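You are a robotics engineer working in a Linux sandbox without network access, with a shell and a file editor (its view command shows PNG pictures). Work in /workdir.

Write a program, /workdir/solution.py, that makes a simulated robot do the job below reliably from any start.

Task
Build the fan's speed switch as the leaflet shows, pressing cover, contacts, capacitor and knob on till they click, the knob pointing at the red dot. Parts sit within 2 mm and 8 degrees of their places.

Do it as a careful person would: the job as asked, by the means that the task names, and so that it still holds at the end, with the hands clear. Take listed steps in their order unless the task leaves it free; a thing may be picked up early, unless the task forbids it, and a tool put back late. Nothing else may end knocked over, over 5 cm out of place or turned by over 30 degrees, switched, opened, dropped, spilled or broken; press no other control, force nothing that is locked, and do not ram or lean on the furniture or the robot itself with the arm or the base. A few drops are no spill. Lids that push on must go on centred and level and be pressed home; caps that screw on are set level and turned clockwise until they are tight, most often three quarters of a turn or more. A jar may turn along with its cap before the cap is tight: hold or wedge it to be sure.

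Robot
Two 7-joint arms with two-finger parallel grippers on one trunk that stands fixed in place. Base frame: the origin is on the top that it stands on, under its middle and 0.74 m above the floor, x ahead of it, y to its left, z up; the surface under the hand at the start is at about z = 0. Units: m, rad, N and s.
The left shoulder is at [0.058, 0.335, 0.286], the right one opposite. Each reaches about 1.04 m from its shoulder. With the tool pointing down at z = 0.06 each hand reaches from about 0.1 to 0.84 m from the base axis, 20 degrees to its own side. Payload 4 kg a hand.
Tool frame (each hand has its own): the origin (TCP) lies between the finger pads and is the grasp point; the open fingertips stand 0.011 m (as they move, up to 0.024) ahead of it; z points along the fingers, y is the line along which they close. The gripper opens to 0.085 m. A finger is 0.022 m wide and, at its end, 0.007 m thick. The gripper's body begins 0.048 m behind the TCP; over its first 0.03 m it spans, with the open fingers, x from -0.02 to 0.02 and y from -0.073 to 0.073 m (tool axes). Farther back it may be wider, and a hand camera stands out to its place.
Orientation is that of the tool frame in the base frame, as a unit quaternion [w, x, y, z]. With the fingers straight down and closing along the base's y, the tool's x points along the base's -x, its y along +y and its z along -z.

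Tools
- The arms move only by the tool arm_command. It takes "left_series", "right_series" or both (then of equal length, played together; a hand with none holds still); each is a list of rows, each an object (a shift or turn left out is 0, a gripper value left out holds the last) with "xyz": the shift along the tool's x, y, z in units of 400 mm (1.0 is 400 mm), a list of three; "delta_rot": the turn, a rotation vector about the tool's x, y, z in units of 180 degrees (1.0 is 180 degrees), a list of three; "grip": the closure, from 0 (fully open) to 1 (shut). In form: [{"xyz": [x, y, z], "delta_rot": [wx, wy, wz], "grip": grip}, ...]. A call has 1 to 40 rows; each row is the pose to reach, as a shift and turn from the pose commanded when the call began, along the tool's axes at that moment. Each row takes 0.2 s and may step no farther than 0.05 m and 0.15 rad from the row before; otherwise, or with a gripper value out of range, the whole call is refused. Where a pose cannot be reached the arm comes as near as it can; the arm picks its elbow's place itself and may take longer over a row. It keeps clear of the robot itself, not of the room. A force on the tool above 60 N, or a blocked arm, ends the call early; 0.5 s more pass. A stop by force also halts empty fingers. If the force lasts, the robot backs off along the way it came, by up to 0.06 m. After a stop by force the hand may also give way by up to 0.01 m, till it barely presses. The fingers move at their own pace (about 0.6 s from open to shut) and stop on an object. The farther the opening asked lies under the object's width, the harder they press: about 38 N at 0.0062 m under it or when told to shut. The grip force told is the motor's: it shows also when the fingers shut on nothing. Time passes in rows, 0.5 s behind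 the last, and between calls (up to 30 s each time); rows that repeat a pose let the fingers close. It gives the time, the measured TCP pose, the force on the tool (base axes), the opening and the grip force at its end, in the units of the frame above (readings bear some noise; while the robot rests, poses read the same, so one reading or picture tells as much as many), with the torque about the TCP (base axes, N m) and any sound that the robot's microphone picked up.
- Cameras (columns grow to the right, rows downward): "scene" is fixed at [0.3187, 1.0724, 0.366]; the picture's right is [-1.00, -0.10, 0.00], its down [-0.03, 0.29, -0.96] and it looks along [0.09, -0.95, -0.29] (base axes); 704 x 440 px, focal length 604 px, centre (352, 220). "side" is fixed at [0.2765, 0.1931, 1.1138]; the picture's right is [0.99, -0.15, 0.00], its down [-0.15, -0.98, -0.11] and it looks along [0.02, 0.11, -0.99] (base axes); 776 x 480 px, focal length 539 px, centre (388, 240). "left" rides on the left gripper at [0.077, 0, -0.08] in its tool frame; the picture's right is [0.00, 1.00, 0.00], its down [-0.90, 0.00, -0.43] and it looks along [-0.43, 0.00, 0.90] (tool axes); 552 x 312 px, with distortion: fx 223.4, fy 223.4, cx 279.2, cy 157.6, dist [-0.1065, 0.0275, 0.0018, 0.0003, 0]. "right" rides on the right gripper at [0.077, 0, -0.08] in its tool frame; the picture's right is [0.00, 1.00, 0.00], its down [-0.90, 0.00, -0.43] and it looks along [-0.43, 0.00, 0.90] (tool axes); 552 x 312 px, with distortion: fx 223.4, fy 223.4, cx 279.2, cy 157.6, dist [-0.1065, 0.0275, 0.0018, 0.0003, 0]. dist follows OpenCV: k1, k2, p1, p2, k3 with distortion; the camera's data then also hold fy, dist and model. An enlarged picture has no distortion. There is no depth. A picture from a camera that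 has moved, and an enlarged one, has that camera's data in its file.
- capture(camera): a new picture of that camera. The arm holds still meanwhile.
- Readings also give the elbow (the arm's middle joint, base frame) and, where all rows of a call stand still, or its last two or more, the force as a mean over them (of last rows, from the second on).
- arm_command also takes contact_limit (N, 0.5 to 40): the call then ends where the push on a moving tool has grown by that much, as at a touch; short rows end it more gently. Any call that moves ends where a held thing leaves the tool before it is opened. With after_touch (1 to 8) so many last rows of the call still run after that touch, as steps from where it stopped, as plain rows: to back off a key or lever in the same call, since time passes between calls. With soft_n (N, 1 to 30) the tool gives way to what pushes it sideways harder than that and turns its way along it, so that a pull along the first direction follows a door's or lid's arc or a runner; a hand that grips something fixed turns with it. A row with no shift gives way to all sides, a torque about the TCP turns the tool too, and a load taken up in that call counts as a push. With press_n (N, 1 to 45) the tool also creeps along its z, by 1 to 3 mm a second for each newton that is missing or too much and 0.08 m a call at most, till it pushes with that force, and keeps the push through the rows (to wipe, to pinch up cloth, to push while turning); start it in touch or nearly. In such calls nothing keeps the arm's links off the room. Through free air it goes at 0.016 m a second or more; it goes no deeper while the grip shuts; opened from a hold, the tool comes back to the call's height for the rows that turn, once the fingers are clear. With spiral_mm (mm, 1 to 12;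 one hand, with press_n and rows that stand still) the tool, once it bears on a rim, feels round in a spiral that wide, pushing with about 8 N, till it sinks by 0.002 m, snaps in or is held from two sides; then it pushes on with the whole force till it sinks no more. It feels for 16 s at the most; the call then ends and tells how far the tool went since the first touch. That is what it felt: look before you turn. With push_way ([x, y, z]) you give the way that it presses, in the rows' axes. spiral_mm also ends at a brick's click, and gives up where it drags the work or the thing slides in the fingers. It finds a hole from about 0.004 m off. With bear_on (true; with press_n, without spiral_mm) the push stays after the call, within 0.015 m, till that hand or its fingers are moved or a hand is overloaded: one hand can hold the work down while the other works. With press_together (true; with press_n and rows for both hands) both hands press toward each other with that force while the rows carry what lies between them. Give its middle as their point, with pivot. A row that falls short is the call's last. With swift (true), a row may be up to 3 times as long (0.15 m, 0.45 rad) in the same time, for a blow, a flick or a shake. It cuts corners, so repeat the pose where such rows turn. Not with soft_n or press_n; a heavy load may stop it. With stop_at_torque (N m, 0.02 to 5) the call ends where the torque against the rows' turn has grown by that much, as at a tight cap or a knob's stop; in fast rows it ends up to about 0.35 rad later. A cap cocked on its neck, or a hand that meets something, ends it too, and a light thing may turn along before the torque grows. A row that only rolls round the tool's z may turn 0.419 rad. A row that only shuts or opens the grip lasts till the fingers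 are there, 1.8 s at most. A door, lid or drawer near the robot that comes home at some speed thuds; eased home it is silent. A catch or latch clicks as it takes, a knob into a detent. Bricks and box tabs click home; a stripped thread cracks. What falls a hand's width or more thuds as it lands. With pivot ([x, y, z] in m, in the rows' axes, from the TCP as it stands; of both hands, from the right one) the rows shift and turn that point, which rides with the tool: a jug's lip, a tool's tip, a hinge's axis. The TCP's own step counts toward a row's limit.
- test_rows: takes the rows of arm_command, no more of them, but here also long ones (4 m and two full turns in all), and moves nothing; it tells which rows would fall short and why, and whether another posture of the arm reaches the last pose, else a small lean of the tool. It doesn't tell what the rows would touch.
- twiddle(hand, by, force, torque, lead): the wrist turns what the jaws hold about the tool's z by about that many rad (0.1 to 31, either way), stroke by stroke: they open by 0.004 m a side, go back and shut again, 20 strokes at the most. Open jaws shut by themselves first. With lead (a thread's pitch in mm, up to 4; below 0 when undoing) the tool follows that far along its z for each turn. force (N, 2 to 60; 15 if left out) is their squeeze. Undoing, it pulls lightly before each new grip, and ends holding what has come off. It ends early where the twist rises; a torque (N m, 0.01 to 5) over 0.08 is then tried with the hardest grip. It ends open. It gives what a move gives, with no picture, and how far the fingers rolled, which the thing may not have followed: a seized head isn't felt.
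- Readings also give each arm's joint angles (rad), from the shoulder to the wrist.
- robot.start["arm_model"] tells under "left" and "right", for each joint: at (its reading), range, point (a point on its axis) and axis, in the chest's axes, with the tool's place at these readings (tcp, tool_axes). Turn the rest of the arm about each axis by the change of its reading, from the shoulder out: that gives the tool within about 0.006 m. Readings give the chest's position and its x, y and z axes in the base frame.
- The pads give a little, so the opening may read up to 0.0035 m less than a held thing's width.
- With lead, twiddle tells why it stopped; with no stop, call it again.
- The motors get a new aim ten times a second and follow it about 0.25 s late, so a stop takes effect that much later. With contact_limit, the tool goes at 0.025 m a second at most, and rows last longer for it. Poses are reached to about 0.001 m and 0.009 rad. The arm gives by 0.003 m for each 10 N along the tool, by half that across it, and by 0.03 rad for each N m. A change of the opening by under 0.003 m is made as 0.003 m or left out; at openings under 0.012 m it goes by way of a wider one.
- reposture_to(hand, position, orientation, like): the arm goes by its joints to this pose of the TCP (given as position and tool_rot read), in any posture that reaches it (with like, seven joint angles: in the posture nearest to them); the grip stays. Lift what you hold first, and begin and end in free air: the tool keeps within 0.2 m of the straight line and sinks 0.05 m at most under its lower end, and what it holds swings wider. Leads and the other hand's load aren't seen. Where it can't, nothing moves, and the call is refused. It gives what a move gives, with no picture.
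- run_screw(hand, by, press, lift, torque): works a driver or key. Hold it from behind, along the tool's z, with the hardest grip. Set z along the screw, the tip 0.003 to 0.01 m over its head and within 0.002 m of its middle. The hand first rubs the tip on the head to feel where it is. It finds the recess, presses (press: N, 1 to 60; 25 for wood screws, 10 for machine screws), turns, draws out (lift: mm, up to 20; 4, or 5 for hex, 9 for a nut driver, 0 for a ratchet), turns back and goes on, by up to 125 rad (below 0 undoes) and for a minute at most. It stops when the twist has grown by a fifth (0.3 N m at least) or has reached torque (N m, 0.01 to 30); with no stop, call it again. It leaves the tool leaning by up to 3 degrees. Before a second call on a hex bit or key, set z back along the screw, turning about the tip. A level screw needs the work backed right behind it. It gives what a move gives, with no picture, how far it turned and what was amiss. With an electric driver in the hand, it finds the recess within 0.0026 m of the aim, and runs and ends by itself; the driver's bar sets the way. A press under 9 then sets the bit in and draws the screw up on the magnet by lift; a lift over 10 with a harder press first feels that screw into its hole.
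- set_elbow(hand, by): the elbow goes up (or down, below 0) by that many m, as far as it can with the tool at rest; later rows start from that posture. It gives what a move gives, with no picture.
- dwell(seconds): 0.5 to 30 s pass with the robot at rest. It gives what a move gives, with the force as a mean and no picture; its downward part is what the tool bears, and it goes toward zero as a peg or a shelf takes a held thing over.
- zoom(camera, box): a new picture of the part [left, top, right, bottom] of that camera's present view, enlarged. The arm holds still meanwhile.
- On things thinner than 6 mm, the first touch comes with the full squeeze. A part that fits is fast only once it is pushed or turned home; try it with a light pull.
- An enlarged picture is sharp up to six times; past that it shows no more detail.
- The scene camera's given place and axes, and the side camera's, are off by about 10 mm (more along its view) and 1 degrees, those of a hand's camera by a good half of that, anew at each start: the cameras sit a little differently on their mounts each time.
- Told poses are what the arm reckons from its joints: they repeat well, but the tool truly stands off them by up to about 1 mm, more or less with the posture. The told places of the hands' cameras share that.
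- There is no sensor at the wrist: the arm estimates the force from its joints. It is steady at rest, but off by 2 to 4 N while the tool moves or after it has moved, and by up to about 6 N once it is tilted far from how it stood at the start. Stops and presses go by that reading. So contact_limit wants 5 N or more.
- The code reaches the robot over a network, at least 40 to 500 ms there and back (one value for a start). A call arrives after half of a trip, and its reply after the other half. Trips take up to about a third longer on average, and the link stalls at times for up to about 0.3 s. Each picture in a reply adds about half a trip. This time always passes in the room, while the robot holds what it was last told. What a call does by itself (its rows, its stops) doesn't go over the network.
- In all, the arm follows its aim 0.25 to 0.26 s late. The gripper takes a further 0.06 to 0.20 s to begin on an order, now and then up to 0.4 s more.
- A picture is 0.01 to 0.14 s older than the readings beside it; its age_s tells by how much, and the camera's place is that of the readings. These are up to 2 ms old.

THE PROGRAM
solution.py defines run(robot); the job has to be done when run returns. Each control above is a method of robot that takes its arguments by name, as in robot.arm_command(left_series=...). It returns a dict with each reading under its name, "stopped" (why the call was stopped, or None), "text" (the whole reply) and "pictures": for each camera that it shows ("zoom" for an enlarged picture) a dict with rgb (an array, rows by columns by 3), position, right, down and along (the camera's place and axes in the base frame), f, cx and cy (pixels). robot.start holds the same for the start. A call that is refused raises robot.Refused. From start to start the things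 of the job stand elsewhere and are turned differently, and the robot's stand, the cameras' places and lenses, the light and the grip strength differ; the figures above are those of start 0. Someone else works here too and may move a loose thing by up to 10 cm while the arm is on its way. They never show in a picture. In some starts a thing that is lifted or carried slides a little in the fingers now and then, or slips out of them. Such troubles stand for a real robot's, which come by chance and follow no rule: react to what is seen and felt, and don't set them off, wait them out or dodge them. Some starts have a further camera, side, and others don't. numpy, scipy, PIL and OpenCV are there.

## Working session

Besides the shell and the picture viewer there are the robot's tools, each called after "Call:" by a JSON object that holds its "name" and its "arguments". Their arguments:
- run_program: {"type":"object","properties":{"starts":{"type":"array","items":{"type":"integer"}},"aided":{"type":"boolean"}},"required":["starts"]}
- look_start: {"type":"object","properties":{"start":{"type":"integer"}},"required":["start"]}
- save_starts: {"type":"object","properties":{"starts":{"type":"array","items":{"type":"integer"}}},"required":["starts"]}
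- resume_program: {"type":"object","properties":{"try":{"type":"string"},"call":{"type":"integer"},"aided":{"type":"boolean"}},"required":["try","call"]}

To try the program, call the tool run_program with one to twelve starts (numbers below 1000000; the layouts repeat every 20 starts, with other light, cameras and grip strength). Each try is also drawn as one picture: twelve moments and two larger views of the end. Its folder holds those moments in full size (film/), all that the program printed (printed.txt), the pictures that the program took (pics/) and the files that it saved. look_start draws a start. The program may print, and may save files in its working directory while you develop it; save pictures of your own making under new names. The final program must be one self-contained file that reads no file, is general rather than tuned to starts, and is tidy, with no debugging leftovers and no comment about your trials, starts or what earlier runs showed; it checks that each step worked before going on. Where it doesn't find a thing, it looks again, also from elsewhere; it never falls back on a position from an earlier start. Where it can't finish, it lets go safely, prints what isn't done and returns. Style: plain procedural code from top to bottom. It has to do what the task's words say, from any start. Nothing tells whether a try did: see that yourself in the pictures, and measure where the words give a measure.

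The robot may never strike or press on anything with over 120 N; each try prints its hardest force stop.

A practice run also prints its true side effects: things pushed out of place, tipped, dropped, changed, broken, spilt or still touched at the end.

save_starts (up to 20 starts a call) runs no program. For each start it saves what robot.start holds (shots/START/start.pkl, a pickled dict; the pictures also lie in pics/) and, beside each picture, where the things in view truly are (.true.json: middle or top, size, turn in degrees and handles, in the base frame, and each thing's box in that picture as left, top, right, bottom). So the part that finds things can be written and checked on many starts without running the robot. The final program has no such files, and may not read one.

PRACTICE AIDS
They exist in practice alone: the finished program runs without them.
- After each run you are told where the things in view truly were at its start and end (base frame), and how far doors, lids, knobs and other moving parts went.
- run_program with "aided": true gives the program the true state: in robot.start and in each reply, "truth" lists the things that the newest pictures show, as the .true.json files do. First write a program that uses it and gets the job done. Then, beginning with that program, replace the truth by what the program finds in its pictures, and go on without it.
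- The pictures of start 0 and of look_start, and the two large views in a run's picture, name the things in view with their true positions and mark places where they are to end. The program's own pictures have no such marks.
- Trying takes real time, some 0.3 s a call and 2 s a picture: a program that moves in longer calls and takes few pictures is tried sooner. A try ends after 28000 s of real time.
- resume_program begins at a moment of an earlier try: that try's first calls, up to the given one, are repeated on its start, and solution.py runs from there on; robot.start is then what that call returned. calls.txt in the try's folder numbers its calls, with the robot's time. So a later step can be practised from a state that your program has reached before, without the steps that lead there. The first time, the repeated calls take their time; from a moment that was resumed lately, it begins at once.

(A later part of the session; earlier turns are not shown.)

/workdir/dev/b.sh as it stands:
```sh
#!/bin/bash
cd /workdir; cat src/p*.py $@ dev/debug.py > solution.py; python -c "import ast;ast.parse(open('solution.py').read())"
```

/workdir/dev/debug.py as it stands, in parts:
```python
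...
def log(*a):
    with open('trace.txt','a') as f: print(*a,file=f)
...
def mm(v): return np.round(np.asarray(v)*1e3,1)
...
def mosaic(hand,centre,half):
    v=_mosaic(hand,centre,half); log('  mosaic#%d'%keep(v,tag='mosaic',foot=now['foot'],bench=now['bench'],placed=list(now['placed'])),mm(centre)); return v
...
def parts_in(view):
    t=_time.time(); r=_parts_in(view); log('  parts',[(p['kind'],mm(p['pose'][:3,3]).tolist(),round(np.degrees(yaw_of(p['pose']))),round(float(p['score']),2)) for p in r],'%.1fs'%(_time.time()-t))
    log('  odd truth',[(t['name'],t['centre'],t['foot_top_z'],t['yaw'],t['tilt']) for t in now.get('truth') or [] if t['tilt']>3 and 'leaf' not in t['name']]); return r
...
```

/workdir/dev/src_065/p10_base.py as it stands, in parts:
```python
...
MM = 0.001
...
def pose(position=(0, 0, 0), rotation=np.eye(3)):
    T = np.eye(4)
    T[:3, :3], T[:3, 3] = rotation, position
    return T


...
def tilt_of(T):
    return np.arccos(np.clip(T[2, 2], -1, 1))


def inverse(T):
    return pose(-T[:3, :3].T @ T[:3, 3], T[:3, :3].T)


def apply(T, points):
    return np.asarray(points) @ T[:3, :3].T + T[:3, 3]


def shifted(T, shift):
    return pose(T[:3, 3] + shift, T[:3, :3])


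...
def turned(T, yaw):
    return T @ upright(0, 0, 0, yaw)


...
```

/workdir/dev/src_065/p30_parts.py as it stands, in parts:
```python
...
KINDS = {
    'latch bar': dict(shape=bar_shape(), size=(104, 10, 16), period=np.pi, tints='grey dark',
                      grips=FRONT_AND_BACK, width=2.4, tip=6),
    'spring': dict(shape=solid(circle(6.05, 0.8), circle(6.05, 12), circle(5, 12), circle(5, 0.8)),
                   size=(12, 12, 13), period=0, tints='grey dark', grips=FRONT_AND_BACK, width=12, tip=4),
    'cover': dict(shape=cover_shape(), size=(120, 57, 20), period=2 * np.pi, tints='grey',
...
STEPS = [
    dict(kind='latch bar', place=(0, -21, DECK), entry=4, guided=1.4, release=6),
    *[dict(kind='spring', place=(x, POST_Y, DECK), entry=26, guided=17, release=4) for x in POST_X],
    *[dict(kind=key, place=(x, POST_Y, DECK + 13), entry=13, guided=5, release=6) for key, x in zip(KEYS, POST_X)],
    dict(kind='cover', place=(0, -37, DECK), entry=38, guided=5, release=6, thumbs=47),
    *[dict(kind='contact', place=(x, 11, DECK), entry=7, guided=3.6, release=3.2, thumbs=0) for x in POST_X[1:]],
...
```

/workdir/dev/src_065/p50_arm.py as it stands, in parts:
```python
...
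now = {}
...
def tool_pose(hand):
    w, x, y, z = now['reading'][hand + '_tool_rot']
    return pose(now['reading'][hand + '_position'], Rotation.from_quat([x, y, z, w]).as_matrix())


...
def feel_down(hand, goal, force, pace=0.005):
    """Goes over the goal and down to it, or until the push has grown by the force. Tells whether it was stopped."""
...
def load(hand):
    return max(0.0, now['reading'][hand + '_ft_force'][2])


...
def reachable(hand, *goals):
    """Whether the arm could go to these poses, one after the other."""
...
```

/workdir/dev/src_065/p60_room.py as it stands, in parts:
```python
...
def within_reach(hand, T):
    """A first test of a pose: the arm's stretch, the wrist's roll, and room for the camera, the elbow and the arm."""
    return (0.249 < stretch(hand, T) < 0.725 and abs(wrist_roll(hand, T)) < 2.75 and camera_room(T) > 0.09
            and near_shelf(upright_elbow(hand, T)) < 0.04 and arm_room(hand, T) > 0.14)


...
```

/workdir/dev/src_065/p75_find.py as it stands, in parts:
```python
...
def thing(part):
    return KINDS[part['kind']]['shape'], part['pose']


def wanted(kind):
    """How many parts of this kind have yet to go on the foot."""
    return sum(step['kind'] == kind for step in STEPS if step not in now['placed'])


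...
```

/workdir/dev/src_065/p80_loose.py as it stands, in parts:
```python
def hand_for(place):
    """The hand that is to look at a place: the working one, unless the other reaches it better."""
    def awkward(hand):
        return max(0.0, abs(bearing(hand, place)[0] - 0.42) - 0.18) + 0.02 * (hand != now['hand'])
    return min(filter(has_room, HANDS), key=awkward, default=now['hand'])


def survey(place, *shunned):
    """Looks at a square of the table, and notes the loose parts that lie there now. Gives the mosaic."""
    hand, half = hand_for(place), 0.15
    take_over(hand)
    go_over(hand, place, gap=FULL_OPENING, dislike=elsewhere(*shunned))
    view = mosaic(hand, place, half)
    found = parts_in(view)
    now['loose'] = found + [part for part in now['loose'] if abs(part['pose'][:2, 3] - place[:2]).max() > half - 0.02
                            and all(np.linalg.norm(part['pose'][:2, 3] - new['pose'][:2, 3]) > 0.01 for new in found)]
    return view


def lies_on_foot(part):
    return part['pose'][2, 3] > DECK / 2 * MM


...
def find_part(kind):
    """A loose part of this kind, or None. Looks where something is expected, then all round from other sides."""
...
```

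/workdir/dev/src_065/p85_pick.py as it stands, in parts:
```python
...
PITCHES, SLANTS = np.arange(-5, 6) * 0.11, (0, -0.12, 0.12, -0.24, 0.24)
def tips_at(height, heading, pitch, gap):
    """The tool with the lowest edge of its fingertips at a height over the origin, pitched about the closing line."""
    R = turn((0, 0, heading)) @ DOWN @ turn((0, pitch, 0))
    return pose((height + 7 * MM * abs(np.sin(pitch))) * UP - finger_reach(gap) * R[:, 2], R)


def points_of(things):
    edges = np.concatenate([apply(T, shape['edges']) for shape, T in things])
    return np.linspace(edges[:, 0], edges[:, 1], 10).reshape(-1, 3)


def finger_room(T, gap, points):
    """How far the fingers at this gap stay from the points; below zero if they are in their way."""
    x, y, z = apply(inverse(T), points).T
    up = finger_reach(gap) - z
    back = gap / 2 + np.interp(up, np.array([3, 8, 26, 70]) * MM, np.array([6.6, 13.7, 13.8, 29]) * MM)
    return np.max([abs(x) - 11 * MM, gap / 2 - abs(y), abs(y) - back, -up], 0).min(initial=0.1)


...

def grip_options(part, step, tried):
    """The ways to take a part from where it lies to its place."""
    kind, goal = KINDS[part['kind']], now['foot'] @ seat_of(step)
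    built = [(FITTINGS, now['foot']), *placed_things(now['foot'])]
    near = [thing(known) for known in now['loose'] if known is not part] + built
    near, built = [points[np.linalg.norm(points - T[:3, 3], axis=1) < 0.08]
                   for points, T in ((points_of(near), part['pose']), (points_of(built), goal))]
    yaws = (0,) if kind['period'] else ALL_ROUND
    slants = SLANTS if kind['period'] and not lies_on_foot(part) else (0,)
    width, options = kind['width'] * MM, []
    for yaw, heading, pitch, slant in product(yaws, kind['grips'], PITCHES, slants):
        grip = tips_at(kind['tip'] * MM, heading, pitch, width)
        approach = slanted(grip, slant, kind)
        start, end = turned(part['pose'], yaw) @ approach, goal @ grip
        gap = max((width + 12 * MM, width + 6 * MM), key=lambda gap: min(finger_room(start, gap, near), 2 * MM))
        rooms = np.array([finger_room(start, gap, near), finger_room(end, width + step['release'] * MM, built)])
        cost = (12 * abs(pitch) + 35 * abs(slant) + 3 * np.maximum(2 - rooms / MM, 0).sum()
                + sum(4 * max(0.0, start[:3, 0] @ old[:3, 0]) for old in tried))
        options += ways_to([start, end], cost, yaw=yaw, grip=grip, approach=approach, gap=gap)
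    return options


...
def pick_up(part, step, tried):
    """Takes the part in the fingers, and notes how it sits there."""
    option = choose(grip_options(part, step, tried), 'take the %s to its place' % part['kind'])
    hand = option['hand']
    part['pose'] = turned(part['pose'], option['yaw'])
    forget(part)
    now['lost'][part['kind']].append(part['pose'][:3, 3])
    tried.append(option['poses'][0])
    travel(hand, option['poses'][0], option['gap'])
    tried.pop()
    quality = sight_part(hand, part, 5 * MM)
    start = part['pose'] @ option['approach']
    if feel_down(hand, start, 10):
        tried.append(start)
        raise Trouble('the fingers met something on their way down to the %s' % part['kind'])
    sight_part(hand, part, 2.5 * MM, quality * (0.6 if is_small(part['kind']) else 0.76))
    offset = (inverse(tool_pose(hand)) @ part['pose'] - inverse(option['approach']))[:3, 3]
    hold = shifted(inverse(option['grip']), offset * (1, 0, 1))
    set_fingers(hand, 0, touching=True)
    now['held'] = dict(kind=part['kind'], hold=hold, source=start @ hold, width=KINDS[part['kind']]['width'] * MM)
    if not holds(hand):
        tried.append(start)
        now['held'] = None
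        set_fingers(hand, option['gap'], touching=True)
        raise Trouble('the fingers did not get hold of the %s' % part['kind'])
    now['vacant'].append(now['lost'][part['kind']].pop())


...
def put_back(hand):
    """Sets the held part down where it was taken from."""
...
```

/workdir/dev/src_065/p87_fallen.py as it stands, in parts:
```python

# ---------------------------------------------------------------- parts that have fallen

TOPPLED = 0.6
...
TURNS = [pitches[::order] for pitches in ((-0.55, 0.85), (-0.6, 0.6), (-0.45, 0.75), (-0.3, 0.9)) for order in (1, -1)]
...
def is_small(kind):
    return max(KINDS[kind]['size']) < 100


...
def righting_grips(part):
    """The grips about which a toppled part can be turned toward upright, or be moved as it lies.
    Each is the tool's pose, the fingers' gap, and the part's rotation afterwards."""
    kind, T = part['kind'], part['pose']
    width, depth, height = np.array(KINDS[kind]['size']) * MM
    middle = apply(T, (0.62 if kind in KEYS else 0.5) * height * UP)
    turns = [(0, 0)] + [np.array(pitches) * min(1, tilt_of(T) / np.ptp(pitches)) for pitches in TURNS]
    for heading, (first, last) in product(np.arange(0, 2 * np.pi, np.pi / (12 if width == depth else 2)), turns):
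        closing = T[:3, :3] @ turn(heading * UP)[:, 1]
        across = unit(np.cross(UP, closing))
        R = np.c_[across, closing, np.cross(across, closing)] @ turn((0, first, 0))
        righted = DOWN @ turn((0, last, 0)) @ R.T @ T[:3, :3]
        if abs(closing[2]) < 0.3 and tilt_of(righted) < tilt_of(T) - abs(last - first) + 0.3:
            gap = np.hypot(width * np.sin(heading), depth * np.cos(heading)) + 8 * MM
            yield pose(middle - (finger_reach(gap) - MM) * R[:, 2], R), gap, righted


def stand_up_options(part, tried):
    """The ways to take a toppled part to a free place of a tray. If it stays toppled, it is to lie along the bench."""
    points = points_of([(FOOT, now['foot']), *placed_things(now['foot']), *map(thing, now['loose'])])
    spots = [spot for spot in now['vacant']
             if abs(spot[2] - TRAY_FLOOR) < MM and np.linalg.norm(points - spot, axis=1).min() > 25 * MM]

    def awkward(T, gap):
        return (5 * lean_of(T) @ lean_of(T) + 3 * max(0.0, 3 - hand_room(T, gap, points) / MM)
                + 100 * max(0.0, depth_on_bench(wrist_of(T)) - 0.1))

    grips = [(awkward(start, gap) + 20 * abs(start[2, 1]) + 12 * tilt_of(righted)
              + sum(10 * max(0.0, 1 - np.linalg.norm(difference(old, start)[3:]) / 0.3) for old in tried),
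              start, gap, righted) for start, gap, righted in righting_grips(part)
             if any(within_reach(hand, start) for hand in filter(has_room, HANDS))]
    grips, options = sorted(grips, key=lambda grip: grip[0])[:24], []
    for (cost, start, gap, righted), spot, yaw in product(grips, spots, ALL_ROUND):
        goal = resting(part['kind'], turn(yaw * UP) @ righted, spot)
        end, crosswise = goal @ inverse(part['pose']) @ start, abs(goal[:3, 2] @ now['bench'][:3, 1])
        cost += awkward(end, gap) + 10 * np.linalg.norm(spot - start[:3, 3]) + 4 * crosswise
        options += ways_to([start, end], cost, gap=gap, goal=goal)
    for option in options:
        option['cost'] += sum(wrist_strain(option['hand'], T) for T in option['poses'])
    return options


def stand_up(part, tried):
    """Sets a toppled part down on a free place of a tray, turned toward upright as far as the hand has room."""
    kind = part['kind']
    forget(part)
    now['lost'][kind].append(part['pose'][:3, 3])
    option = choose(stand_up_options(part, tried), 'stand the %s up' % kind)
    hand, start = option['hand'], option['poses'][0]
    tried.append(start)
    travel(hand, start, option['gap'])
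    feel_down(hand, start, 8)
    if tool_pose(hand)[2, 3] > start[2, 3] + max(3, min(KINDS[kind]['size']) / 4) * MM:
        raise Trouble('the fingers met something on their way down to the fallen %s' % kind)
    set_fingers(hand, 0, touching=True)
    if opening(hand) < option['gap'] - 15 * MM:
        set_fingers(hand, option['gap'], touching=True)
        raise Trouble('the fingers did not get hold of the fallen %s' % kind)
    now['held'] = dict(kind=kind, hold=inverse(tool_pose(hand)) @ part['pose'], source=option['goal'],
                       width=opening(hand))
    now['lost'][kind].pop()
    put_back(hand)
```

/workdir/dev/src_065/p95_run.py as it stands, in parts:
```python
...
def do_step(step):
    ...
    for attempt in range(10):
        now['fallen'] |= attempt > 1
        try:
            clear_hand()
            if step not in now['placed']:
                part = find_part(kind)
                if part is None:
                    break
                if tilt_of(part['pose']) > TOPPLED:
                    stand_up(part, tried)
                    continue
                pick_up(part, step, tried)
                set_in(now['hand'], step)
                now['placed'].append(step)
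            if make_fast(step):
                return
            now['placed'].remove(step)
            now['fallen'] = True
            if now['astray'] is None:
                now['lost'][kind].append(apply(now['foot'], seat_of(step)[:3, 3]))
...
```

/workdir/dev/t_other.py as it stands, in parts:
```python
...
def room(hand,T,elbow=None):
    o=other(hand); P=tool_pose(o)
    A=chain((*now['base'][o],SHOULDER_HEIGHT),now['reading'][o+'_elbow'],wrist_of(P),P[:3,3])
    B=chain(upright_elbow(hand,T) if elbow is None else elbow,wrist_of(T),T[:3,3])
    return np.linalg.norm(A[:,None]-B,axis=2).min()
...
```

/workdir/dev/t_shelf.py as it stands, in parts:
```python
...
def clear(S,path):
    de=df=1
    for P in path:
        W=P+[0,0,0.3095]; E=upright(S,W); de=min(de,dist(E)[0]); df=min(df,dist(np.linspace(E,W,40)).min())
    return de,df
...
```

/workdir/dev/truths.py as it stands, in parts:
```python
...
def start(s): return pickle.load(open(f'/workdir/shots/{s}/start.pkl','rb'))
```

```bash
cd /workdir; python - <<'EOF'
def sub(p,a,b):
    s=open(p).read(); assert s.count(a)==1,(p,a,s.count(a)); open(p,'w').write(s.replace(a,b))
p='src/p85_pick.py'
sub(p,'''def grip_options(part, step, tried):
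''','''def is_hemmed_in(part):
    """Whether a loose neighbour stands where a finger has to go to take an oblong part by its middle."""
    kind, others = KINDS[part['kind']], [thing(known) for known in now['loose'] if known is not part]
    if not others or part['kind'] in ('spring', 'knob'):
        return False
    grip = part['pose'] @ tips_at(kind['tip'] * MM, kind['grips'][0], 0, kind['width'] * MM)
    return finger_room(grip, (kind['width'] + 6) * MM, points_of(others)) < 1 * MM


def stances(part, tried):
    """The hand's slants that leave both fingers on the part, and for a long part that needs it, shifts along it."""
    kind = KINDS[part['kind']]
    slants = SLANTS if kind['period'] and not lies_on_foot(part) else (0,)
    found = [(slant, 0) for slant in slants if kind['tip'] + abs(slant) * kind['width'] < kind['size'][2] - 4]
    if not is_small(part['kind']) and (tried or is_hemmed_in(part)):
        found += [(0, side * along * MM) for side in (-1, 1) for along in range(6, 43, 4)]
    return found


def grip_options(part, step, tried):
''')
sub(p,'''    slants = SLANTS if kind['period'] and not lies_on_foot(part) else (0,)
    width, options = kind['width'] * MM, []
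    for yaw, heading, pitch, slant in product(yaws, kind['grips'], PITCHES, slants):
        grip = tips_at(kind['tip'] * MM, heading, pitch, width)
''','''    width, options = kind['width'] * MM, []
    for yaw, heading, pitch, (slant, along) in product(yaws, kind['grips'], PITCHES, stances(part, tried)):
        grip = shifted(tips_at(kind['tip'] * MM, heading, pitch, width), (along, 0, 0))
''')
sub(p,'''        cost = (12 * abs(pitch) + 35 * abs(slant) + 3 * np.maximum(2 - rooms / MM, 0).sum()
                + sum(4 * max(0.0, start[:3, 0] @ old[:3, 0]) for old in tried))
''','''        cost = 12 * abs(pitch) + 35 * abs(slant) + 100 * abs(along) + 3 * np.maximum(2 - rooms / MM, 0).sum()
        for old in tried:
            cost += 4 * max(0.0, start[:3, 0] @ old[:3, 0]) + 200 * max(0.0, 0.03 - np.linalg.norm((start - old)[:, 3]))
''')
sub(p,'''    if feel_down(hand, start, 10):
        tried.append(start)
''','''    if feel_down(hand, start, 10) and tool_pose(hand)[2, 3] > start[2, 3] + 3 * MM:
        tried.append(start)
''')
p='src/p87_fallen.py'
s=open(p).read()
s=s.replace('# ---------------------------------------------------------------- parts that have fallen','# ---------------------------------------------------------------- parts that have fallen or are hemmed in')
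s=s.replace('stand_up_options','set_aside_options').replace('def stand_up(','def set_aside(')
open(p,'w').write(s)
sub(p,'''    """The grips about which a toppled part can be turned toward upright, or be moved as it lies.''','''    """The grips about which a part can be turned toward upright, or be moved as it lies.''')
sub(p,'''    turns = [(0, 0)] + [np.array(pitches) * min(1, tilt_of(T) / np.ptp(pitches)) for pitches in TURNS]
''','''    turns = [(0, 0)] + [np.array(ends) * min(1, tilt_of(T) / np.ptp(ends)) for ends in TURNS if tilt_of(T) > 0.1]
''')
sub(p,'''    """The ways to take a toppled part to a free place of a tray. If it stays toppled, it is to lie along the bench."""''','''    """The ways to take a part to a free place of a tray. If it stays toppled, it is to lie along the bench."""''')
sub(p,'''np.linalg.norm(points - spot, axis=1).min() > 25 * MM]''','''np.linalg.norm(points - spot, axis=1).min() > 31 * MM]''')
sub(p,'''    """Sets a toppled part down on a free place of a tray, turned toward upright as far as the hand has room."""''','''    """Sets a small part down on a free place of a tray, turned toward upright as far as the hand has room."""''')
sub(p,"""'stand the %s up' % kind)""","""'set the %s aside' % kind)""")
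sub(p,"""down to the fallen %s' % kind)""","""down to the %s' % kind)""")
sub(p,"""get hold of the fallen %s' % kind)""","""get hold of the %s' % kind)""")
p='src/p80_loose.py'
sub(p,'''    """Looks at a square of the table, and notes the loose parts that lie there now. Gives the mosaic."""
    hand, half = hand_for(place), 0.15
''','''    """Looks at a square of the table, and notes the loose parts that lie there now. Gives the mosaic.
    A part that isn't seen again may be hidden by a neighbour, and stays noted while one of its kind is missing."""
    hand = hand_for(place)
''')
sub(p,'''    view = mosaic(hand, place, half)
    found = parts_in(view)
    now['loose'] = found + [part for part in now['loose'] if abs(part['pose'][:2, 3] - place[:2]).max() > half - 0.02
''','''    view = mosaic(hand, place, 0.15)
    found = parts_in(view)
    missing = [kind for kind in KINDS if sum(new['kind'] == kind for new in found) < wanted(kind)]
    now['loose'] = found + [part for part in now['loose'] if part['kind'] in missing
''')
p='src/p95_run.py'
sub(p,'''                if tilt_of(part['pose']) > TOPPLED:
                    stand_up(part, tried)
                    continue
''','''                if tilt_of(part['pose']) > TOPPLED or (attempt < 6 and is_small(kind) and is_hemmed_in(part)):
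                    set_aside(part, tried)
                    continue
''')
EOF
cat src/p*.py | awk 'length>120'; grep -n "stand_up" src/*.py dev/debug.py; cat dev/x_drop.py | head -50; python - <<'EOF'
import json,glob
for f in glob.glob('shots/*/pics/*.true.json'):
    d=json.load(open(f)); d=d if isinstance(d,list) else d.get('things',d)
    l=[t for t in d if 'tray' in t['name']]
    if len(l)==2: print(l); break
EOF
```

```text
src/p50_arm.py:297:def stand_upright(hand):
src/p60_room.py:114:        stand_upright(hand)
src/p60_room.py:121:    stand_upright(hand)
src/p70_foot.py:117:        stand_upright(hand)
src/p70_foot.py:175:    stand_upright(hand)

# experiment: drop each part on its way, look at it from three sides
def drop_on_way(hand,step,rng):
    poses=route(hand,now['aim'][hand],tool_for(step,step['entry']+12))
    k=rng.integers(2,len(poses)+1)
    if k>12:
        send(hand,poses[:k-8]); poses=poses[k-8:]; k=8
    poses=(poses+[poses[-1]]*3)[:k+3]
    rows=rows_to(hand,poses); rows[k-1]['grip']=float(np.clip(1-(opening(hand)+0.008)/FULL_OPENING,0,1))
    r=ask('arm_command',**{hand+'_series':rows}); take_reading(hand,r)
    return poses[k-1][:3,3]
def run(robot):
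    begin(robot); set_out(robot)
    rng=np.random.default_rng(int(abs(now['foot'][0,3])*1e7))
    for step in [STEPS[i] for i in (1,2,5,10,11,13,14,6,7,0,3,8,12,4,9)]:
        kind=step['kind']
        try:
            part=find_part(kind)
            if part is None: continue
            pick_up(part,step,[]); hand=now['hand']
            before=now.get('truth')
            at=drop_on_way(hand,step,rng); now['held']=None
            ask('dwell',seconds=1.5)
            go_over(hand,at,gap=FULL_OPENING)
            wide_view(hand)
            c=[t for t in now['truth'] if kind.split()[0] in t['name']]
            if not c: log('DROP',kind,'unseen'); continue
            t=min(c,key=lambda t:np.linalg.norm(np.array(t['centre'])[:2]-at[:2])+ .05*(t['tilt']<1))
            log('DROP',kind,'at',mm(at),'->',mm(t['centre']),'tilt',t['tilt'],'yaw',t['yaw'],'on foot',mm(apply(inverse(now['foot']),t['centre'])))
            keep(mosaic(hand,at,0.15),tag='drop_mosaic',kind=kind,true=t,foot=now['foot'],bench=now['bench'],at=at,loose=[dict(p) for p in now['loose']])
            heads=[]; c=np.array(t['centre'])
            for i in range(3):
                go_over(hand,c,0.11,FULL_OPENING,elsewhere(*heads)); heads.append(heading_of(now['aim'][hand]))
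                keep(look_at(hand,[c+rng.normal(0,.003,3)],(max(KINDS[kind]['size'])/2+20)*MM),tag='drop_view',kind=kind,true=t,foot=now['foot'],tone=now['tone'][hand])
        except Trouble as e: log('trouble',e); now['held']=None; lift_clear(now['hand'])
[{'name': 'contact tray', 'centre': [0.229, -0.13, 0.006], 'size': [0.21, 0.23, 0.012], 'yaw': -94.0, 'tilt': 0, 'foot_top_z': [0.0, 0.012], 'box': [415, 267, 545, 391]}, {'name': 'key tray', 'centre': [0.262, 0.362, 0.006], 'size': [0.21, 0.23, 0.012], 'yaw': -92.0, 'tilt': 0, 'foot_top_z': [0.0, 0.012], 'box': [345, 58, 471, 176]}]
```

```bash
cd /workdir; python - <<'EOF'
def sub(p,a,b):
    s=open(p).read(); assert s.count(a)==1,(p,a,s.count(a)); open(p,'w').write(s.replace(a,b))
sub('src/p95_run.py','''                if tilt_of(part['pose']) > TOPPLED or (attempt < 6 and is_small(kind) and is_hemmed_in(part)):
                    set_aside(part, tried)
                    continue
''','''                hindered = is_small(kind) and (is_hemmed_in(part) or len(tried) == 2)
                if tilt_of(part['pose']) > TOPPLED or (hindered and attempt < 6):
                    set_aside(part, tried)
                    tried.clear()
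                    continue
''')
EOF
cat > dev/x_hem.py <<'EOF'


# experiment: put a neighbour where a finger has to go, without telling the program
_plain_step=do_step
def beside(target_kind,other_kind,along,gap,side,twist):
    target=find_part(target_kind); T=target['pose']; K=KINDS[target_kind]; O=KINDS[other_kind]
    part=find_part(other_kind)
    pick_up(part,next(s for s in STEPS if s['kind']==other_kind),[]); hand=now['hand']
    P=T if K['grips'][0]==0 else turned(T,np.pi/2)
    half=K['size'][1 if K['grips'][0]==0 else 0]/2
    P=P@pose((along*MM,side*(half+gap+O['size'][0]/2)*MM,0))
    for yaw in sorted((0,np.pi),key=lambda y:0):
        hold=now['held']['hold']
        closing=(inverse(hold))[:3,1]
        a=np.arctan2(closing[1],closing[0])
        S=turned(P,yaw-a)
        if within_reach(hand,S@inverse(hold)) and reachable(hand,S@inverse(hold)): break
    now['held']['source']=S; put_back(hand)
    log('HEMMED',target_kind,'by',other_kind,mm(S[:3,3]))
def do_step(step):
    i=len(now['placed']); rng=np.random.default_rng(int(abs(now['base']['left'][0]+now['foot'][0,3])*1e7)+i)
    toward=lambda kind,axis=1:np.sign(find_part(kind)['pose'][:3,axis]@now['bench'][:3,axis])
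    try:
        if i==0: beside('latch bar',rng.choice(['spring','white key','blue key']),rng.uniform(-8,8),rng.uniform(4,7),toward('latch bar'),0)
        if i==5: beside('red key','yellow key',rng.uniform(-6,6),rng.uniform(4,10),-toward('red key'),0)
        if i==9: beside('cover','capacitor',rng.uniform(-5,5),rng.uniform(4,7),-toward('cover'),0) if rng.random()<0 else beside('cover','knob',rng.uniform(-5,5),rng.uniform(3,7),-toward('cover'),0)
        if i==12: beside('contact','capacitor',rng.uniform(-3,3),rng.uniform(4,8),np.sign(apply(inverse(turned(find_part('contact')['pose'],np.pi/2)),now['trays'][1])[1]) or 1,0)
        if i==13: beside('capacitor','knob',rng.uniform(-5,5),rng.uniform(4,8),np.sign(apply(inverse(find_part('capacitor')['pose']),now['trays'][1]+0.03*now['bench'][:3,1])[1]),0)
    except Trouble as e: log('setup trouble',e)
    return _plain_step(step)
EOF
bash dev/b.sh; cat src/p*.py | awk 'length>120'
```

```text
(no output)
```

Call:
{"name": "run_program", "arguments": {"starts": [704], "aided": true}}

```text
start 704: the program ran to its end; ended at 670 s after 389 calls; force stops 0; side effects: none; picture: runs/067_start704/film.png
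truly, at the start (base frame, m): weighted fan foot middle [0.214, -0.085, 0.025], turned -84.0 degrees; key spring middle [0.153, 0.223, 0.011], turned -86.0 degrees; red switch key middle [0.221, 0.139, 0.017], turned -86.0 degrees; key spring middle [0.156, 0.179, 0.011], turned -86.0 degrees; white switch key middle [0.215, 0.227, 0.017], turned -86.0 degrees; key spring middle [0.159, 0.135, 0.011], turned -86.0 degrees; yellow switch key middle [0.224, 0.096, 0.017], turned -86.0 degrees; key spring middle [0.162, 0.091, 0.011], turned -86.0 degrees; blue switch key middle [0.218, 0.183, 0.017], turned -86.0 degrees; latch bar middle [0.291, 0.166, 0.012], turned -86.0 degrees; contact block middle [0.173, -0.262, 0.016], turned -91.0 degrees; contact block middle [0.172, -0.318, 0.016], turned -91.0 degrees; contact block middle [0.172, -0.374, 0.016], turned -91.0 degrees; switch cover middle [0.304, -0.32, 0.014], turned -91.0 degrees; capacitor middle [0.229, -0.275, 0.019], turned -91.0 degrees; timer knob middle [0.228, -0.363, 0.013], turned -91.0 degrees
truly, at the end (base frame, m): weighted fan foot middle [0.214, -0.085, 0.025], turned -84.0 degrees; key spring middle [0.167, -0.05, 0.031], turned -17.0 degrees; red switch key middle [0.167, -0.051, 0.05], turned -84.0 degrees; key spring middle [0.175, -0.127, 0.031], turned -48.0 degrees; white switch key middle [0.17, -0.077, 0.05], turned -84.0 degrees; key spring middle [0.172, -0.102, 0.031], turned -82.0 degrees; yellow switch key middle [0.172, -0.102, 0.05], turned -84.0 degrees; key spring middle [0.17, -0.076, 0.031], turned -81.0 degrees; blue switch key middle [0.175, -0.128, 0.05], turned -84.0 degrees; latch bar middle [0.195, -0.087, 0.032], turned -84.0 degrees; contact block middle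 [0.23, -0.122, 0.036], turned -85.0 degrees; contact block middle [0.228, -0.096, 0.036], turned -84.0 degrees; contact block middle [0.225, -0.071, 0.036], turned -85.0 degrees; switch cover middle [0.179, -0.088, 0.034], turned -84.0 degrees; capacitor middle [0.258, -0.024, 0.039], turned -84.0 degrees; timer knob middle [0.272, -0.137, 0.034], turned -83.0 degrees
The speed switch is built.
```

```bash
cd /workdir; bash dev/b.sh dev/x_hem.py; tail -5 solution.py | head -2; grep -c "def beside" solution.py
```

```text
    t=_time.time()
    try: _run(Spy(robot))
1
```

Call:
{"name": "run_program", "arguments": {"starts": [2005,2018,2021,2034], "aided": true}}

```text
start 2005: the program ran to its end; ended at 827 s after 543 calls; force stops 0; side effects: none; picture: runs/068_start2005/film.png
truly, at the start (base frame, m): weighted fan foot middle [0.393, 0.215, 0.025], turned -133.0 degrees; key spring middle [0.558, 0.462, 0.011], turned -135.0 degrees; red switch key middle [0.54, 0.356, 0.017], turned -135.0 degrees; key spring middle [0.527, 0.431, 0.011], turned -135.0 degrees; white switch key middle [0.602, 0.418, 0.017], turned -135.0 degrees; key spring middle [0.496, 0.4, 0.011], turned -135.0 degrees; yellow switch key middle [0.508, 0.325, 0.017], turned -135.0 degrees; key spring middle [0.465, 0.368, 0.011], turned -135.0 degrees; blue switch key middle [0.571, 0.387, 0.017], turned -135.0 degrees; latch bar middle [0.606, 0.32, 0.012], turned -135.0 degrees; contact block middle [0.229, 0.109, 0.016], turned -135.0 degrees; contact block middle [0.19, 0.07, 0.016], turned -135.0 degrees; contact block middle [0.151, 0.03, 0.016], turned -135.0 degrees; switch cover middle [0.284, -0.023, 0.014], turned -135.0 degrees; capacitor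 middle [0.261, 0.062, 0.019], turned -135.0 degrees; timer knob middle [0.199, -0.001, 0.013], turned -135.0 degrees
truly, at the end (base frame, m): weighted fan foot middle [0.393, 0.215, 0.025], turned -133.0 degrees; key spring middle [0.335, 0.217, 0.031], turned -88.0 degrees; red switch key middle [0.388, 0.273, 0.05], turned -133.0 degrees; key spring middle [0.388, 0.273, 0.031], turned -90.0 degrees; white switch key middle [0.37, 0.254, 0.05], turned -134.0 degrees; key spring middle [0.369, 0.254, 0.031], turned -91.0 degrees; yellow switch key middle [0.352, 0.235, 0.05], turned 46.0 degrees; key spring middle [0.351, 0.235, 0.031], turned -91.0 degrees; blue switch key middle [0.334, 0.217, 0.05], turned 47.0 degrees; latch bar middle [0.379, 0.228, 0.032], turned -133.0 degrees; contact block middle [0.393, 0.197, 0.036], turned -133.0 degrees; contact block middle [0.375, 0.178, 0.036], turned 46.0 degrees; contact block middle [0.41, 0.216, 0.036], turned -134.0 degrees; switch cover middle [0.367, 0.239, 0.034], turned -134.0 degrees; capacitor middle [0.468, 0.221, 0.039], turned -134.0 degrees; timer knob middle [0.391, 0.137, 0.034], turned -134.0 degrees
Trying again: the fingers met something on their way down to the latch bar.
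Trying again: the fingers met something on their way down to the red key.
Trying again: the fingers met something on their way down to the contact.
The speed switch is built.

start 2018: the program ran to its end; ended at 868 s after 604 calls; force stops 0; side effects: none; picture: runs/068_start2018/film.png
truly, at the start (base frame, m): weighted fan foot middle [0.368, -0.184, 0.025], turned -56.0 degrees; key spring middle [0.127, 0.005, 0.011], turned -44.0 degrees; red switch key middle [0.234, -0.011, 0.017], turned -44.0 degrees; key spring middle [0.159, -0.026, 0.011], turned -44.0 degrees; white switch key middle [0.17, 0.05, 0.017], turned -44.0 degrees; key spring middle [0.191, -0.056, 0.011], turned -44.0 degrees; yellow switch key middle [0.266, -0.041, 0.017], turned -44.0 degrees; key spring middle [0.223, -0.086, 0.011], turned -44.0 degrees; blue switch key middle [0.202, 0.019, 0.017], turned -44.0 degrees; latch bar middle [0.267, 0.056, 0.012], turned -44.0 degrees; contact block middle [0.447, -0.357, 0.016], turned -46.0 degrees; contact block middle [0.486, -0.397, 0.016], turned -46.0 degrees; contact block middle [0.525, -0.437, 0.016], turned -46.0 degrees; switch cover middle [0.581, -0.305, 0.014], turned -46.0 degrees; capacitor middle [0.496, -0.326, 0.019], turned -46.0 degrees; timer knob middle [0.557, -0.39, 0.013], turned -46.0 degrees
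truly, at the end (base frame, m): weighted fan foot middle [0.368, -0.184, 0.025], turned -56.0 degrees; key spring middle [0.324, -0.198, 0.031], turned 168.0 degrees; red switch key middle [0.31, -0.177, 0.05], turned -56.0 degrees; key spring middle [0.309, -0.177, 0.031], turned -163.0 degrees; white switch key middle [0.324, -0.198, 0.05], turned -56.0 degrees; key spring middle [0.339, -0.219, 0.031], turned -161.0 degrees; yellow switch key middle [0.339, -0.22, 0.05], turned 124.0 degrees; key spring middle [0.353, -0.242, 0.031], turned -161.0 degrees; blue switch key middle [0.353, -0.241, 0.05], turned -56.0 degrees; latch bar middle [0.352, -0.196, 0.032], turned -56.0 degrees; contact block middle [0.4, -0.21, 0.036], turned -56.0 degrees; contact block middle [0.37, -0.167, 0.036], turned -56.0 degrees; contact block middle [0.385, -0.188, 0.036], turned -56.0 degrees; switch cover middle [0.338, -0.205, 0.034], turned -56.0 degrees; capacitor middle [0.377, -0.11, 0.039], turned 124.0 degrees; timer knob middle [0.443, -0.203, 0.034], turned -54.0 degrees
Trying again: the fingers met something on their way down to the latch bar.
Trying again: the fingers met something on their way down to the red key.
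Trying again: the fingers met something on their way down to the cover.
Trying again: the fingers met something on their way down to the contact.
Trying again: the fingers met something on their way down to the capacitor.
The speed switch is built.

start 2021: the program ran to its end; ended at 745 s after 419 calls; force stops 0; side effects: none; picture: runs/068_start2021/film.png
truly, at the start (base frame, m): weighted fan foot middle [0.232, -0.088, 0.025], turned -101.0 degrees; key spring middle [0.155, 0.219, 0.011], turned -88.0 degrees; red switch key middle [0.219, 0.133, 0.017], turned -88.0 degrees; key spring middle [0.156, 0.175, 0.011], turned -88.0 degrees; white switch key middle [0.217, 0.221, 0.017], turned -88.0 degrees; key spring middle [0.157, 0.131, 0.011], turned -88.0 degrees; yellow switch key middle [0.221, 0.089, 0.017], turned -88.0 degrees; key spring middle [0.159, 0.087, 0.011], turned -88.0 degrees; blue switch key middle [0.218, 0.177, 0.017], turned -88.0 degrees; latch bar middle [0.291, 0.158, 0.012], turned -88.0 degrees; contact block middle [0.168, -0.269, 0.016], turned -90.0 degrees; contact block middle [0.168, -0.325, 0.016], turned -90.0 degrees; contact block middle [0.168, -0.381, 0.016], turned -90.0 degrees; switch cover middle [0.3, -0.325, 0.014], turned -90.0 degrees; capacitor middle [0.224, -0.281, 0.019], turned -90.0 degrees; timer knob middle [0.224, -0.369, 0.013], turned -90.0 degrees
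truly, at the end (base frame, m): weighted fan foot middle [0.232, -0.088, 0.025], turned -101.0 degrees; red switch key middle [0.196, -0.042, 0.05], turned -101.0 degrees; white switch key middle [0.191, -0.067, 0.05], turned -101.0 degrees; yellow switch key middle [0.187, -0.093, 0.05], turned -100.0 degrees; blue switch key middle [0.182, -0.119, 0.05], turned -101.0 degrees; latch bar middle [0.213, -0.085, 0.032], turned -101.0 degrees; contact block middle [0.242, -0.103, 0.036], turned -101.0 degrees; contact block middle [0.168, -0.325, 0.016], turned -88.0 degrees; contact block middle [0.246, -0.078, 0.036], turned -102.0 degrees; switch cover middle [0.197, -0.082, 0.034], turned -101.0 degrees; capacitor middle [0.182, -0.349, 0.026], turned -89.0 degrees; timer knob middle [0.244, -0.321, 0.013], turned -23.0 degrees; contact tray middle [0.24, -0.325, 0.006], turned -90.0 degrees; switch leaflet middle [0.529, -0.075, 0.133], turned -85.0 degrees
Trying again: the fingers met something on their way down to the red key.
Trying again: the fingers did not get hold of the cover.
Trying again: the left arm does not reach its goal.
Trying again: the left arm does not reach its goal.
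Trying again: the left arm does not reach its goal.
Trying again: the left arm does not reach its goal.
Trying again: the left arm does not reach its goal.
Trying again: the left arm does not reach its goal.
Trying again: the left arm does not reach its goal.
Trying again: the left arm does not reach its goal.
Trying again: the left arm does not reach its goal.
Trying again: the left arm does not reach its goal.
Stopped: the contact could not be found or fitted. Not done: contact, capacitor, knob.

start 2034: the program ran to its end; ended at 119 s after 84 calls; force stops 0; side effects: none; picture: runs/068_start2034/film.png
truly, at the start (base frame, m): weighted fan foot middle [0.187, 0.129, 0.025], turned -89.0 degrees; key spring middle [0.192, 0.43, 0.011], turned -92.0 degrees; red switch key middle [0.251, 0.34, 0.017], turned -92.0 degrees; key spring middle [0.19, 0.386, 0.011], turned -92.0 degrees; white switch key middle [0.253, 0.428, 0.017], turned -92.0 degrees; key spring middle [0.189, 0.342, 0.011], turned -92.0 degrees; yellow switch key middle [0.25, 0.296, 0.017], turned -92.0 degrees; key spring middle [0.188, 0.298, 0.011], turned -92.0 degrees; blue switch key middle [0.252, 0.384, 0.017], turned -92.0 degrees; latch bar middle [0.324, 0.36, 0.012], turned -92.0 degrees; contact block middle [0.161, -0.069, 0.016], turned -94.0 degrees; contact block middle [0.157, -0.125, 0.016], turned -94.0 degrees; contact block middle [0.153, -0.181, 0.016], turned -94.0 degrees; switch cover middle [0.289, -0.134, 0.014], turned -94.0 degrees; capacitor middle [0.216, -0.085, 0.019], turned -94.0 degrees; timer knob middle [0.21, -0.173, 0.013], turned -94.0 degrees
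truly, at the end (base frame, m): weighted fan foot middle [0.187, 0.129, 0.025], turned -89.0 degrees; key spring middle [0.192, 0.43, 0.011], turned -92.0 degrees; red switch key middle [0.251, 0.34, 0.017], turned -92.0 degrees; key spring middle [0.19, 0.386, 0.011], turned -92.0 degrees; white switch key middle [0.253, 0.428, 0.017], turned -92.0 degrees; key spring middle [0.189, 0.342, 0.011], turned -92.0 degrees; yellow switch key middle [0.25, 0.296, 0.017], turned -92.0 degrees; key spring middle [0.188, 0.298, 0.011], turned -92.0 degrees; blue switch key middle [0.288, 0.397, 0.013], turned 40.0 degrees; latch bar middle [0.324, 0.36, 0.012], turned -92.0 degrees; contact block middle [0.161, -0.069, 0.016], turned -94.0 degrees; contact block middle [0.157, -0.125, 0.016], turned -94.0 degrees; contact block middle [0.153, -0.181, 0.016], turned -94.0 degrees; switch cover middle [0.289, -0.134, 0.014], turned -94.0 degrees; capacitor middle [0.216, -0.085, 0.019], turned -94.0 degrees; timer knob middle [0.21, -0.173, 0.013], turned -94.0 degrees
Trying again: the right arm does not reach its goal.
Trying again: the right arm does not reach its goal.
Trying again: the right arm does not reach its goal.
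Trying again: the right arm does not reach its goal.
Trying again: the right arm does not reach its goal.
Trying again: the right arm does not reach its goal.
Trying again: the right arm does not reach its goal.
Trying again: the right arm does not reach its goal.
Trying again: the right arm does not reach its goal.
Trying again: the right arm does not reach its goal.
Stopped: the latch bar could not be found or fitted. Not done: latch bar, spring, spring, spring, spring, red key, white key, yellow key, blue key, cover, contact, contact, contact, capacitor, knob.
```

```bash
cd /workdir; cp dev/solution_065.py solution.py; for n in 2034 2021; do echo "== $n"; grep -n -B9 -A7 -m1 "does not reach its goal" runs/068_start$n/trace.txt | grep -v "odd truth" | cut -c1-330; done
```

```text
== 2034
50-  choose pick_up right cost 5.5 gap 37 lean [ 0.11 -0.  ] rolls [0.25 0.24] 32.5s
51-    send r pick_up 11 gap 0.0370  to [236.6 260.  118.6] err [ 0.6  0.9 -0.9] F [0.7, -0.9, -0.8] op 0.0363 el [ 0.146 -0.026  0.563] 0.01 q7 -0.826  t 82.5
52-    send r pick_up 10 gap 0.0370  to [251.5 381.7 100. ] err [-0.2 -0.8  0. ] F [0.6, -1.5, -0.6] op 0.0363 el [0.182 0.042 0.441] 0.02 q7 0.222  t 85.1
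53-  locate#12 sight_part blue key q 0.79 d [ 0.6  0.2 -0.   0.  -0.1 -2.9] 0.1s
54-    send r pick_up 16  {'contact_limit': 10} to [251.7 381.   38.1] err [-0.5 -0.2 -0. ] F [0.6, -0.8, -0.4] op 0.0363 el [0.186 0.048 0.42 ] 0.02 q7 0.215  t 89.2
55-  locate#13 sight_part blue key q 0.81 d [ 0.2 -0.1 -0.1  0.1 -0.1  0.7] 0.1s
56-    send r pick_up 2 gap 0.0000  to [251.7 381.   38.1] err [-0.6 -0.   0.5] F [0.5, -0.8, -0.1] op 0.0248 el [0.186 0.048 0.42 ] 0.02 q7 0.215  t 90.9
57-    send r put_back 10   to [280.7 374.6 109.8] err [-0.9 -0.  -0.3] F [0.3, 0.1, -3.1] op 0.0248 el [0.202 0.052 0.392] 0.01 q7 0.768  t 93.6
58-    send r put_back 10   to [345.4 360.4 109.8] err [-51.4   9.2  -0.5] F [0.6, -2.1, -1.2] op 0.0248 el [0.208 0.056 0.365] 0.01 q7 1.044  t 95.3
59:!!! TROUBLE travel the right arm does not reach its goal
60-setup trouble the right arm does not reach its goal
61-    send r put_back 10   to [345.4 360.4 110.2] err [-45.1   5.4  -0.5] F [-0.3, -0.2, -0.3] op 0.0248 el [0.213 0.054 0.366] 0.01 q7 1.173  t 97.2
62-!!! TROUBLE travel the right arm does not reach its goal
63-    send r put_back 9   to [345.4 360.4 110.3] err [-41.7   3.8  -0.3] F [0.8, -0.1, -1.5] op 0.0248 el [0.215 0.053 0.366] 0.01 q7 1.243  t 98.6
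64-!!! TROUBLE travel the right arm does not reach its goal
65-    send r put_back 9   to [345.4 360.4 110.3] err [-38.2   1.6  -0.6] F [0.6, -0.9, -1.7] op 0.0248 el [0.217 0.052 0.366] 0.01 q7 1.307  t 99.9
66-!!! TROUBLE travel the right arm does not reach its goal
== 2021
434-===== 12 contact t 709.2 call 396
435-  choose pick_up left cost 0.3 gap 32 lean [-0.  0.] rolls [-0.25 -0.74] 0.6s
436-    send l pick_up 12 gap 0.0320  to [ 223.7 -280.7  100. ] err [ 1.2 -0.3 -0.2] F [0.3, 1.3, 0.7] op 0.032 el [0.191 0.009 0.525] 0.04 q7 0.133  t 713.0
437-  locate#112 sight_part capacitor q 0.83 d [ 0.1  0.4 -0.1  0.   0.1 -2.8] 0.1s
438-    send l pick_up 15  {'contact_limit': 10} to [ 224.1 -280.8   40.7] err [ 0.4 -0.3  0.1] F [0.5, -1.0, 0.8] op 0.032 el [ 0.196 -0.006  0.499] 0.04 q7 0.119  t 717.6
439-  locate#113 sight_part capacitor q 0.87 d [-0.5 -0.1  0.2  0.   0.1 -1.2] 0.1s
440-    send l pick_up 2 gap 0.0000  to [ 224.1 -280.8   40.7] err [ 0.4 -0.3  0.1] F [0.4, -0.8, 0.9] op 0.02 el [ 0.196 -0.006  0.499] 0.04 q7 0.119  t 720.0
441-  unreachable left beside [([168, -355, 41], 91, [-0.0, -0.0])] row 8, 9 (row 8: the arm would meet the robot's body; short by 0.018 m and 0.0 rad; no clear post
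442-    send l put_back 9   to [ 167.9 -355.5  112.3] err [16.2 10.6  0.6] F [0.5, 0.5, -0.9] op 0.02 el [ 0.159 -0.034  0.473] 0.03 q7 0.086  t 722.9
443:!!! TROUBLE travel the left arm does not reach its goal
444-setup trouble the left arm does not reach its goal
445-    send l put_back 2   to [ 167.9 -355.5  112.3] err [15.8 10.6  0.6] F [0.5, 0.4, -1.1] op 0.02 el [ 0.159 -0.034  0.473] 0.03 q7 0.086  t 724.0
446-!!! TROUBLE travel the left arm does not reach its goal
447-    send l put_back 2   to [ 167.9 -355.5  112.4] err [15.9 10.6  0.5] F [0.5, 0.3, -1.1] op 0.02 el [ 0.159 -0.034  0.473] 0.03 q7 0.086  t 725.1
448-!!! TROUBLE travel the left arm does not reach its goal
449-    send l put_back 2   to [ 167.9 -355.5  112.4] err [15.9 10.6  0.5] F [0.4, 0.3, -1.2] op 0.02 el [ 0.159 -0.034  0.473] 0.03 q7 0.086  t 726.2
450-!!! TROUBLE travel the left arm does not reach its goal
```

```bash
cd /workdir; ls src dev | head -100; wc -l src/*.py; grep -n "def put_back\|def clear_hand\|def withdraw\|def set_aside" src/*.py
```

```text
dev:
BAD_solution_059.py
__pycache__
b.sh
b1.sh
boot.py
bx.sh
cal0.npy
cal1.npy
debug.py
drop_parts.pkl
drops.py
e1.py
e2.py
e3.py
e4.py
e5.py
exp.py
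exp_head.py
f_any.py
fall.sh
fit_finger.py
fit_foot.py
fit_foot2.py
fit_key.py
fit_parts.py
footfit.pkl
geo.py
kin_test.py
lib.py
logm.py
m.png
m2.png
mont.py
o0.txt
o1.txt
outs.py
ov.py
probe.py
probe_back.py
probe_in.py
probe_out.py
probe_press.py
res.sh
res421.sh
scenes0.png
scenes1.png
show.py
solution_041.py
solution_048.py
solution_052.py
solution_065.py
src_041
src_043
src_044
src_048
src_059
src_065
src_before_029
src_before_037
stage1.py
stage2.py
sub.py
t_bal.py
t_d1.py
t_d2.py
t_d3.py
t_d4.py
t_d5.py
t_d6.py
t_d7.py
t_disc.py
t_disc2.py
t_find.py
t_gain.py
t_geo.py
t_h459.py
t_held.py
t_held2.py
t_knob.py
t_knob2.py
t_knob3.py
t_leaf.py
t_mount.py
t_other.py
t_other2.py
t_out.py
t_q.py
t_reach.py
t_roll.py
t_rough.py
t_rough2.py
t_shelf.py
t_side.py
t_sits.py
t_start.py
t_start2.py
t_start3.py
t_swing.py
tint.py
   82 src/p10_base.py
   72 src/p20_mesh.py
   92 src/p30_parts.py
  142 src/p40_fit.py
   66 src/p45_search.py
  112 src/p47_colour.py
  306 src/p50_arm.py
   76 src/p55_cameras.py
  144 src/p60_room.py
  182 src/p70_foot.py
   92 src/p75_find.py
   74 src/p80_loose.py
  139 src/p85_pick.py
  198 src/p87_fallen.py
  185 src/p90_fit.py
   95 src/p95_run.py
 2057 total
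src/p85_pick.py:132:def put_back(hand):
src/p87_fallen.py:154:def set_aside_options(part, tried):
src/p87_fallen.py:179:def set_aside(part, tried):
src/p95_run.py:5:def clear_hand():
src/p95_run.py:67:def withdraw():
```

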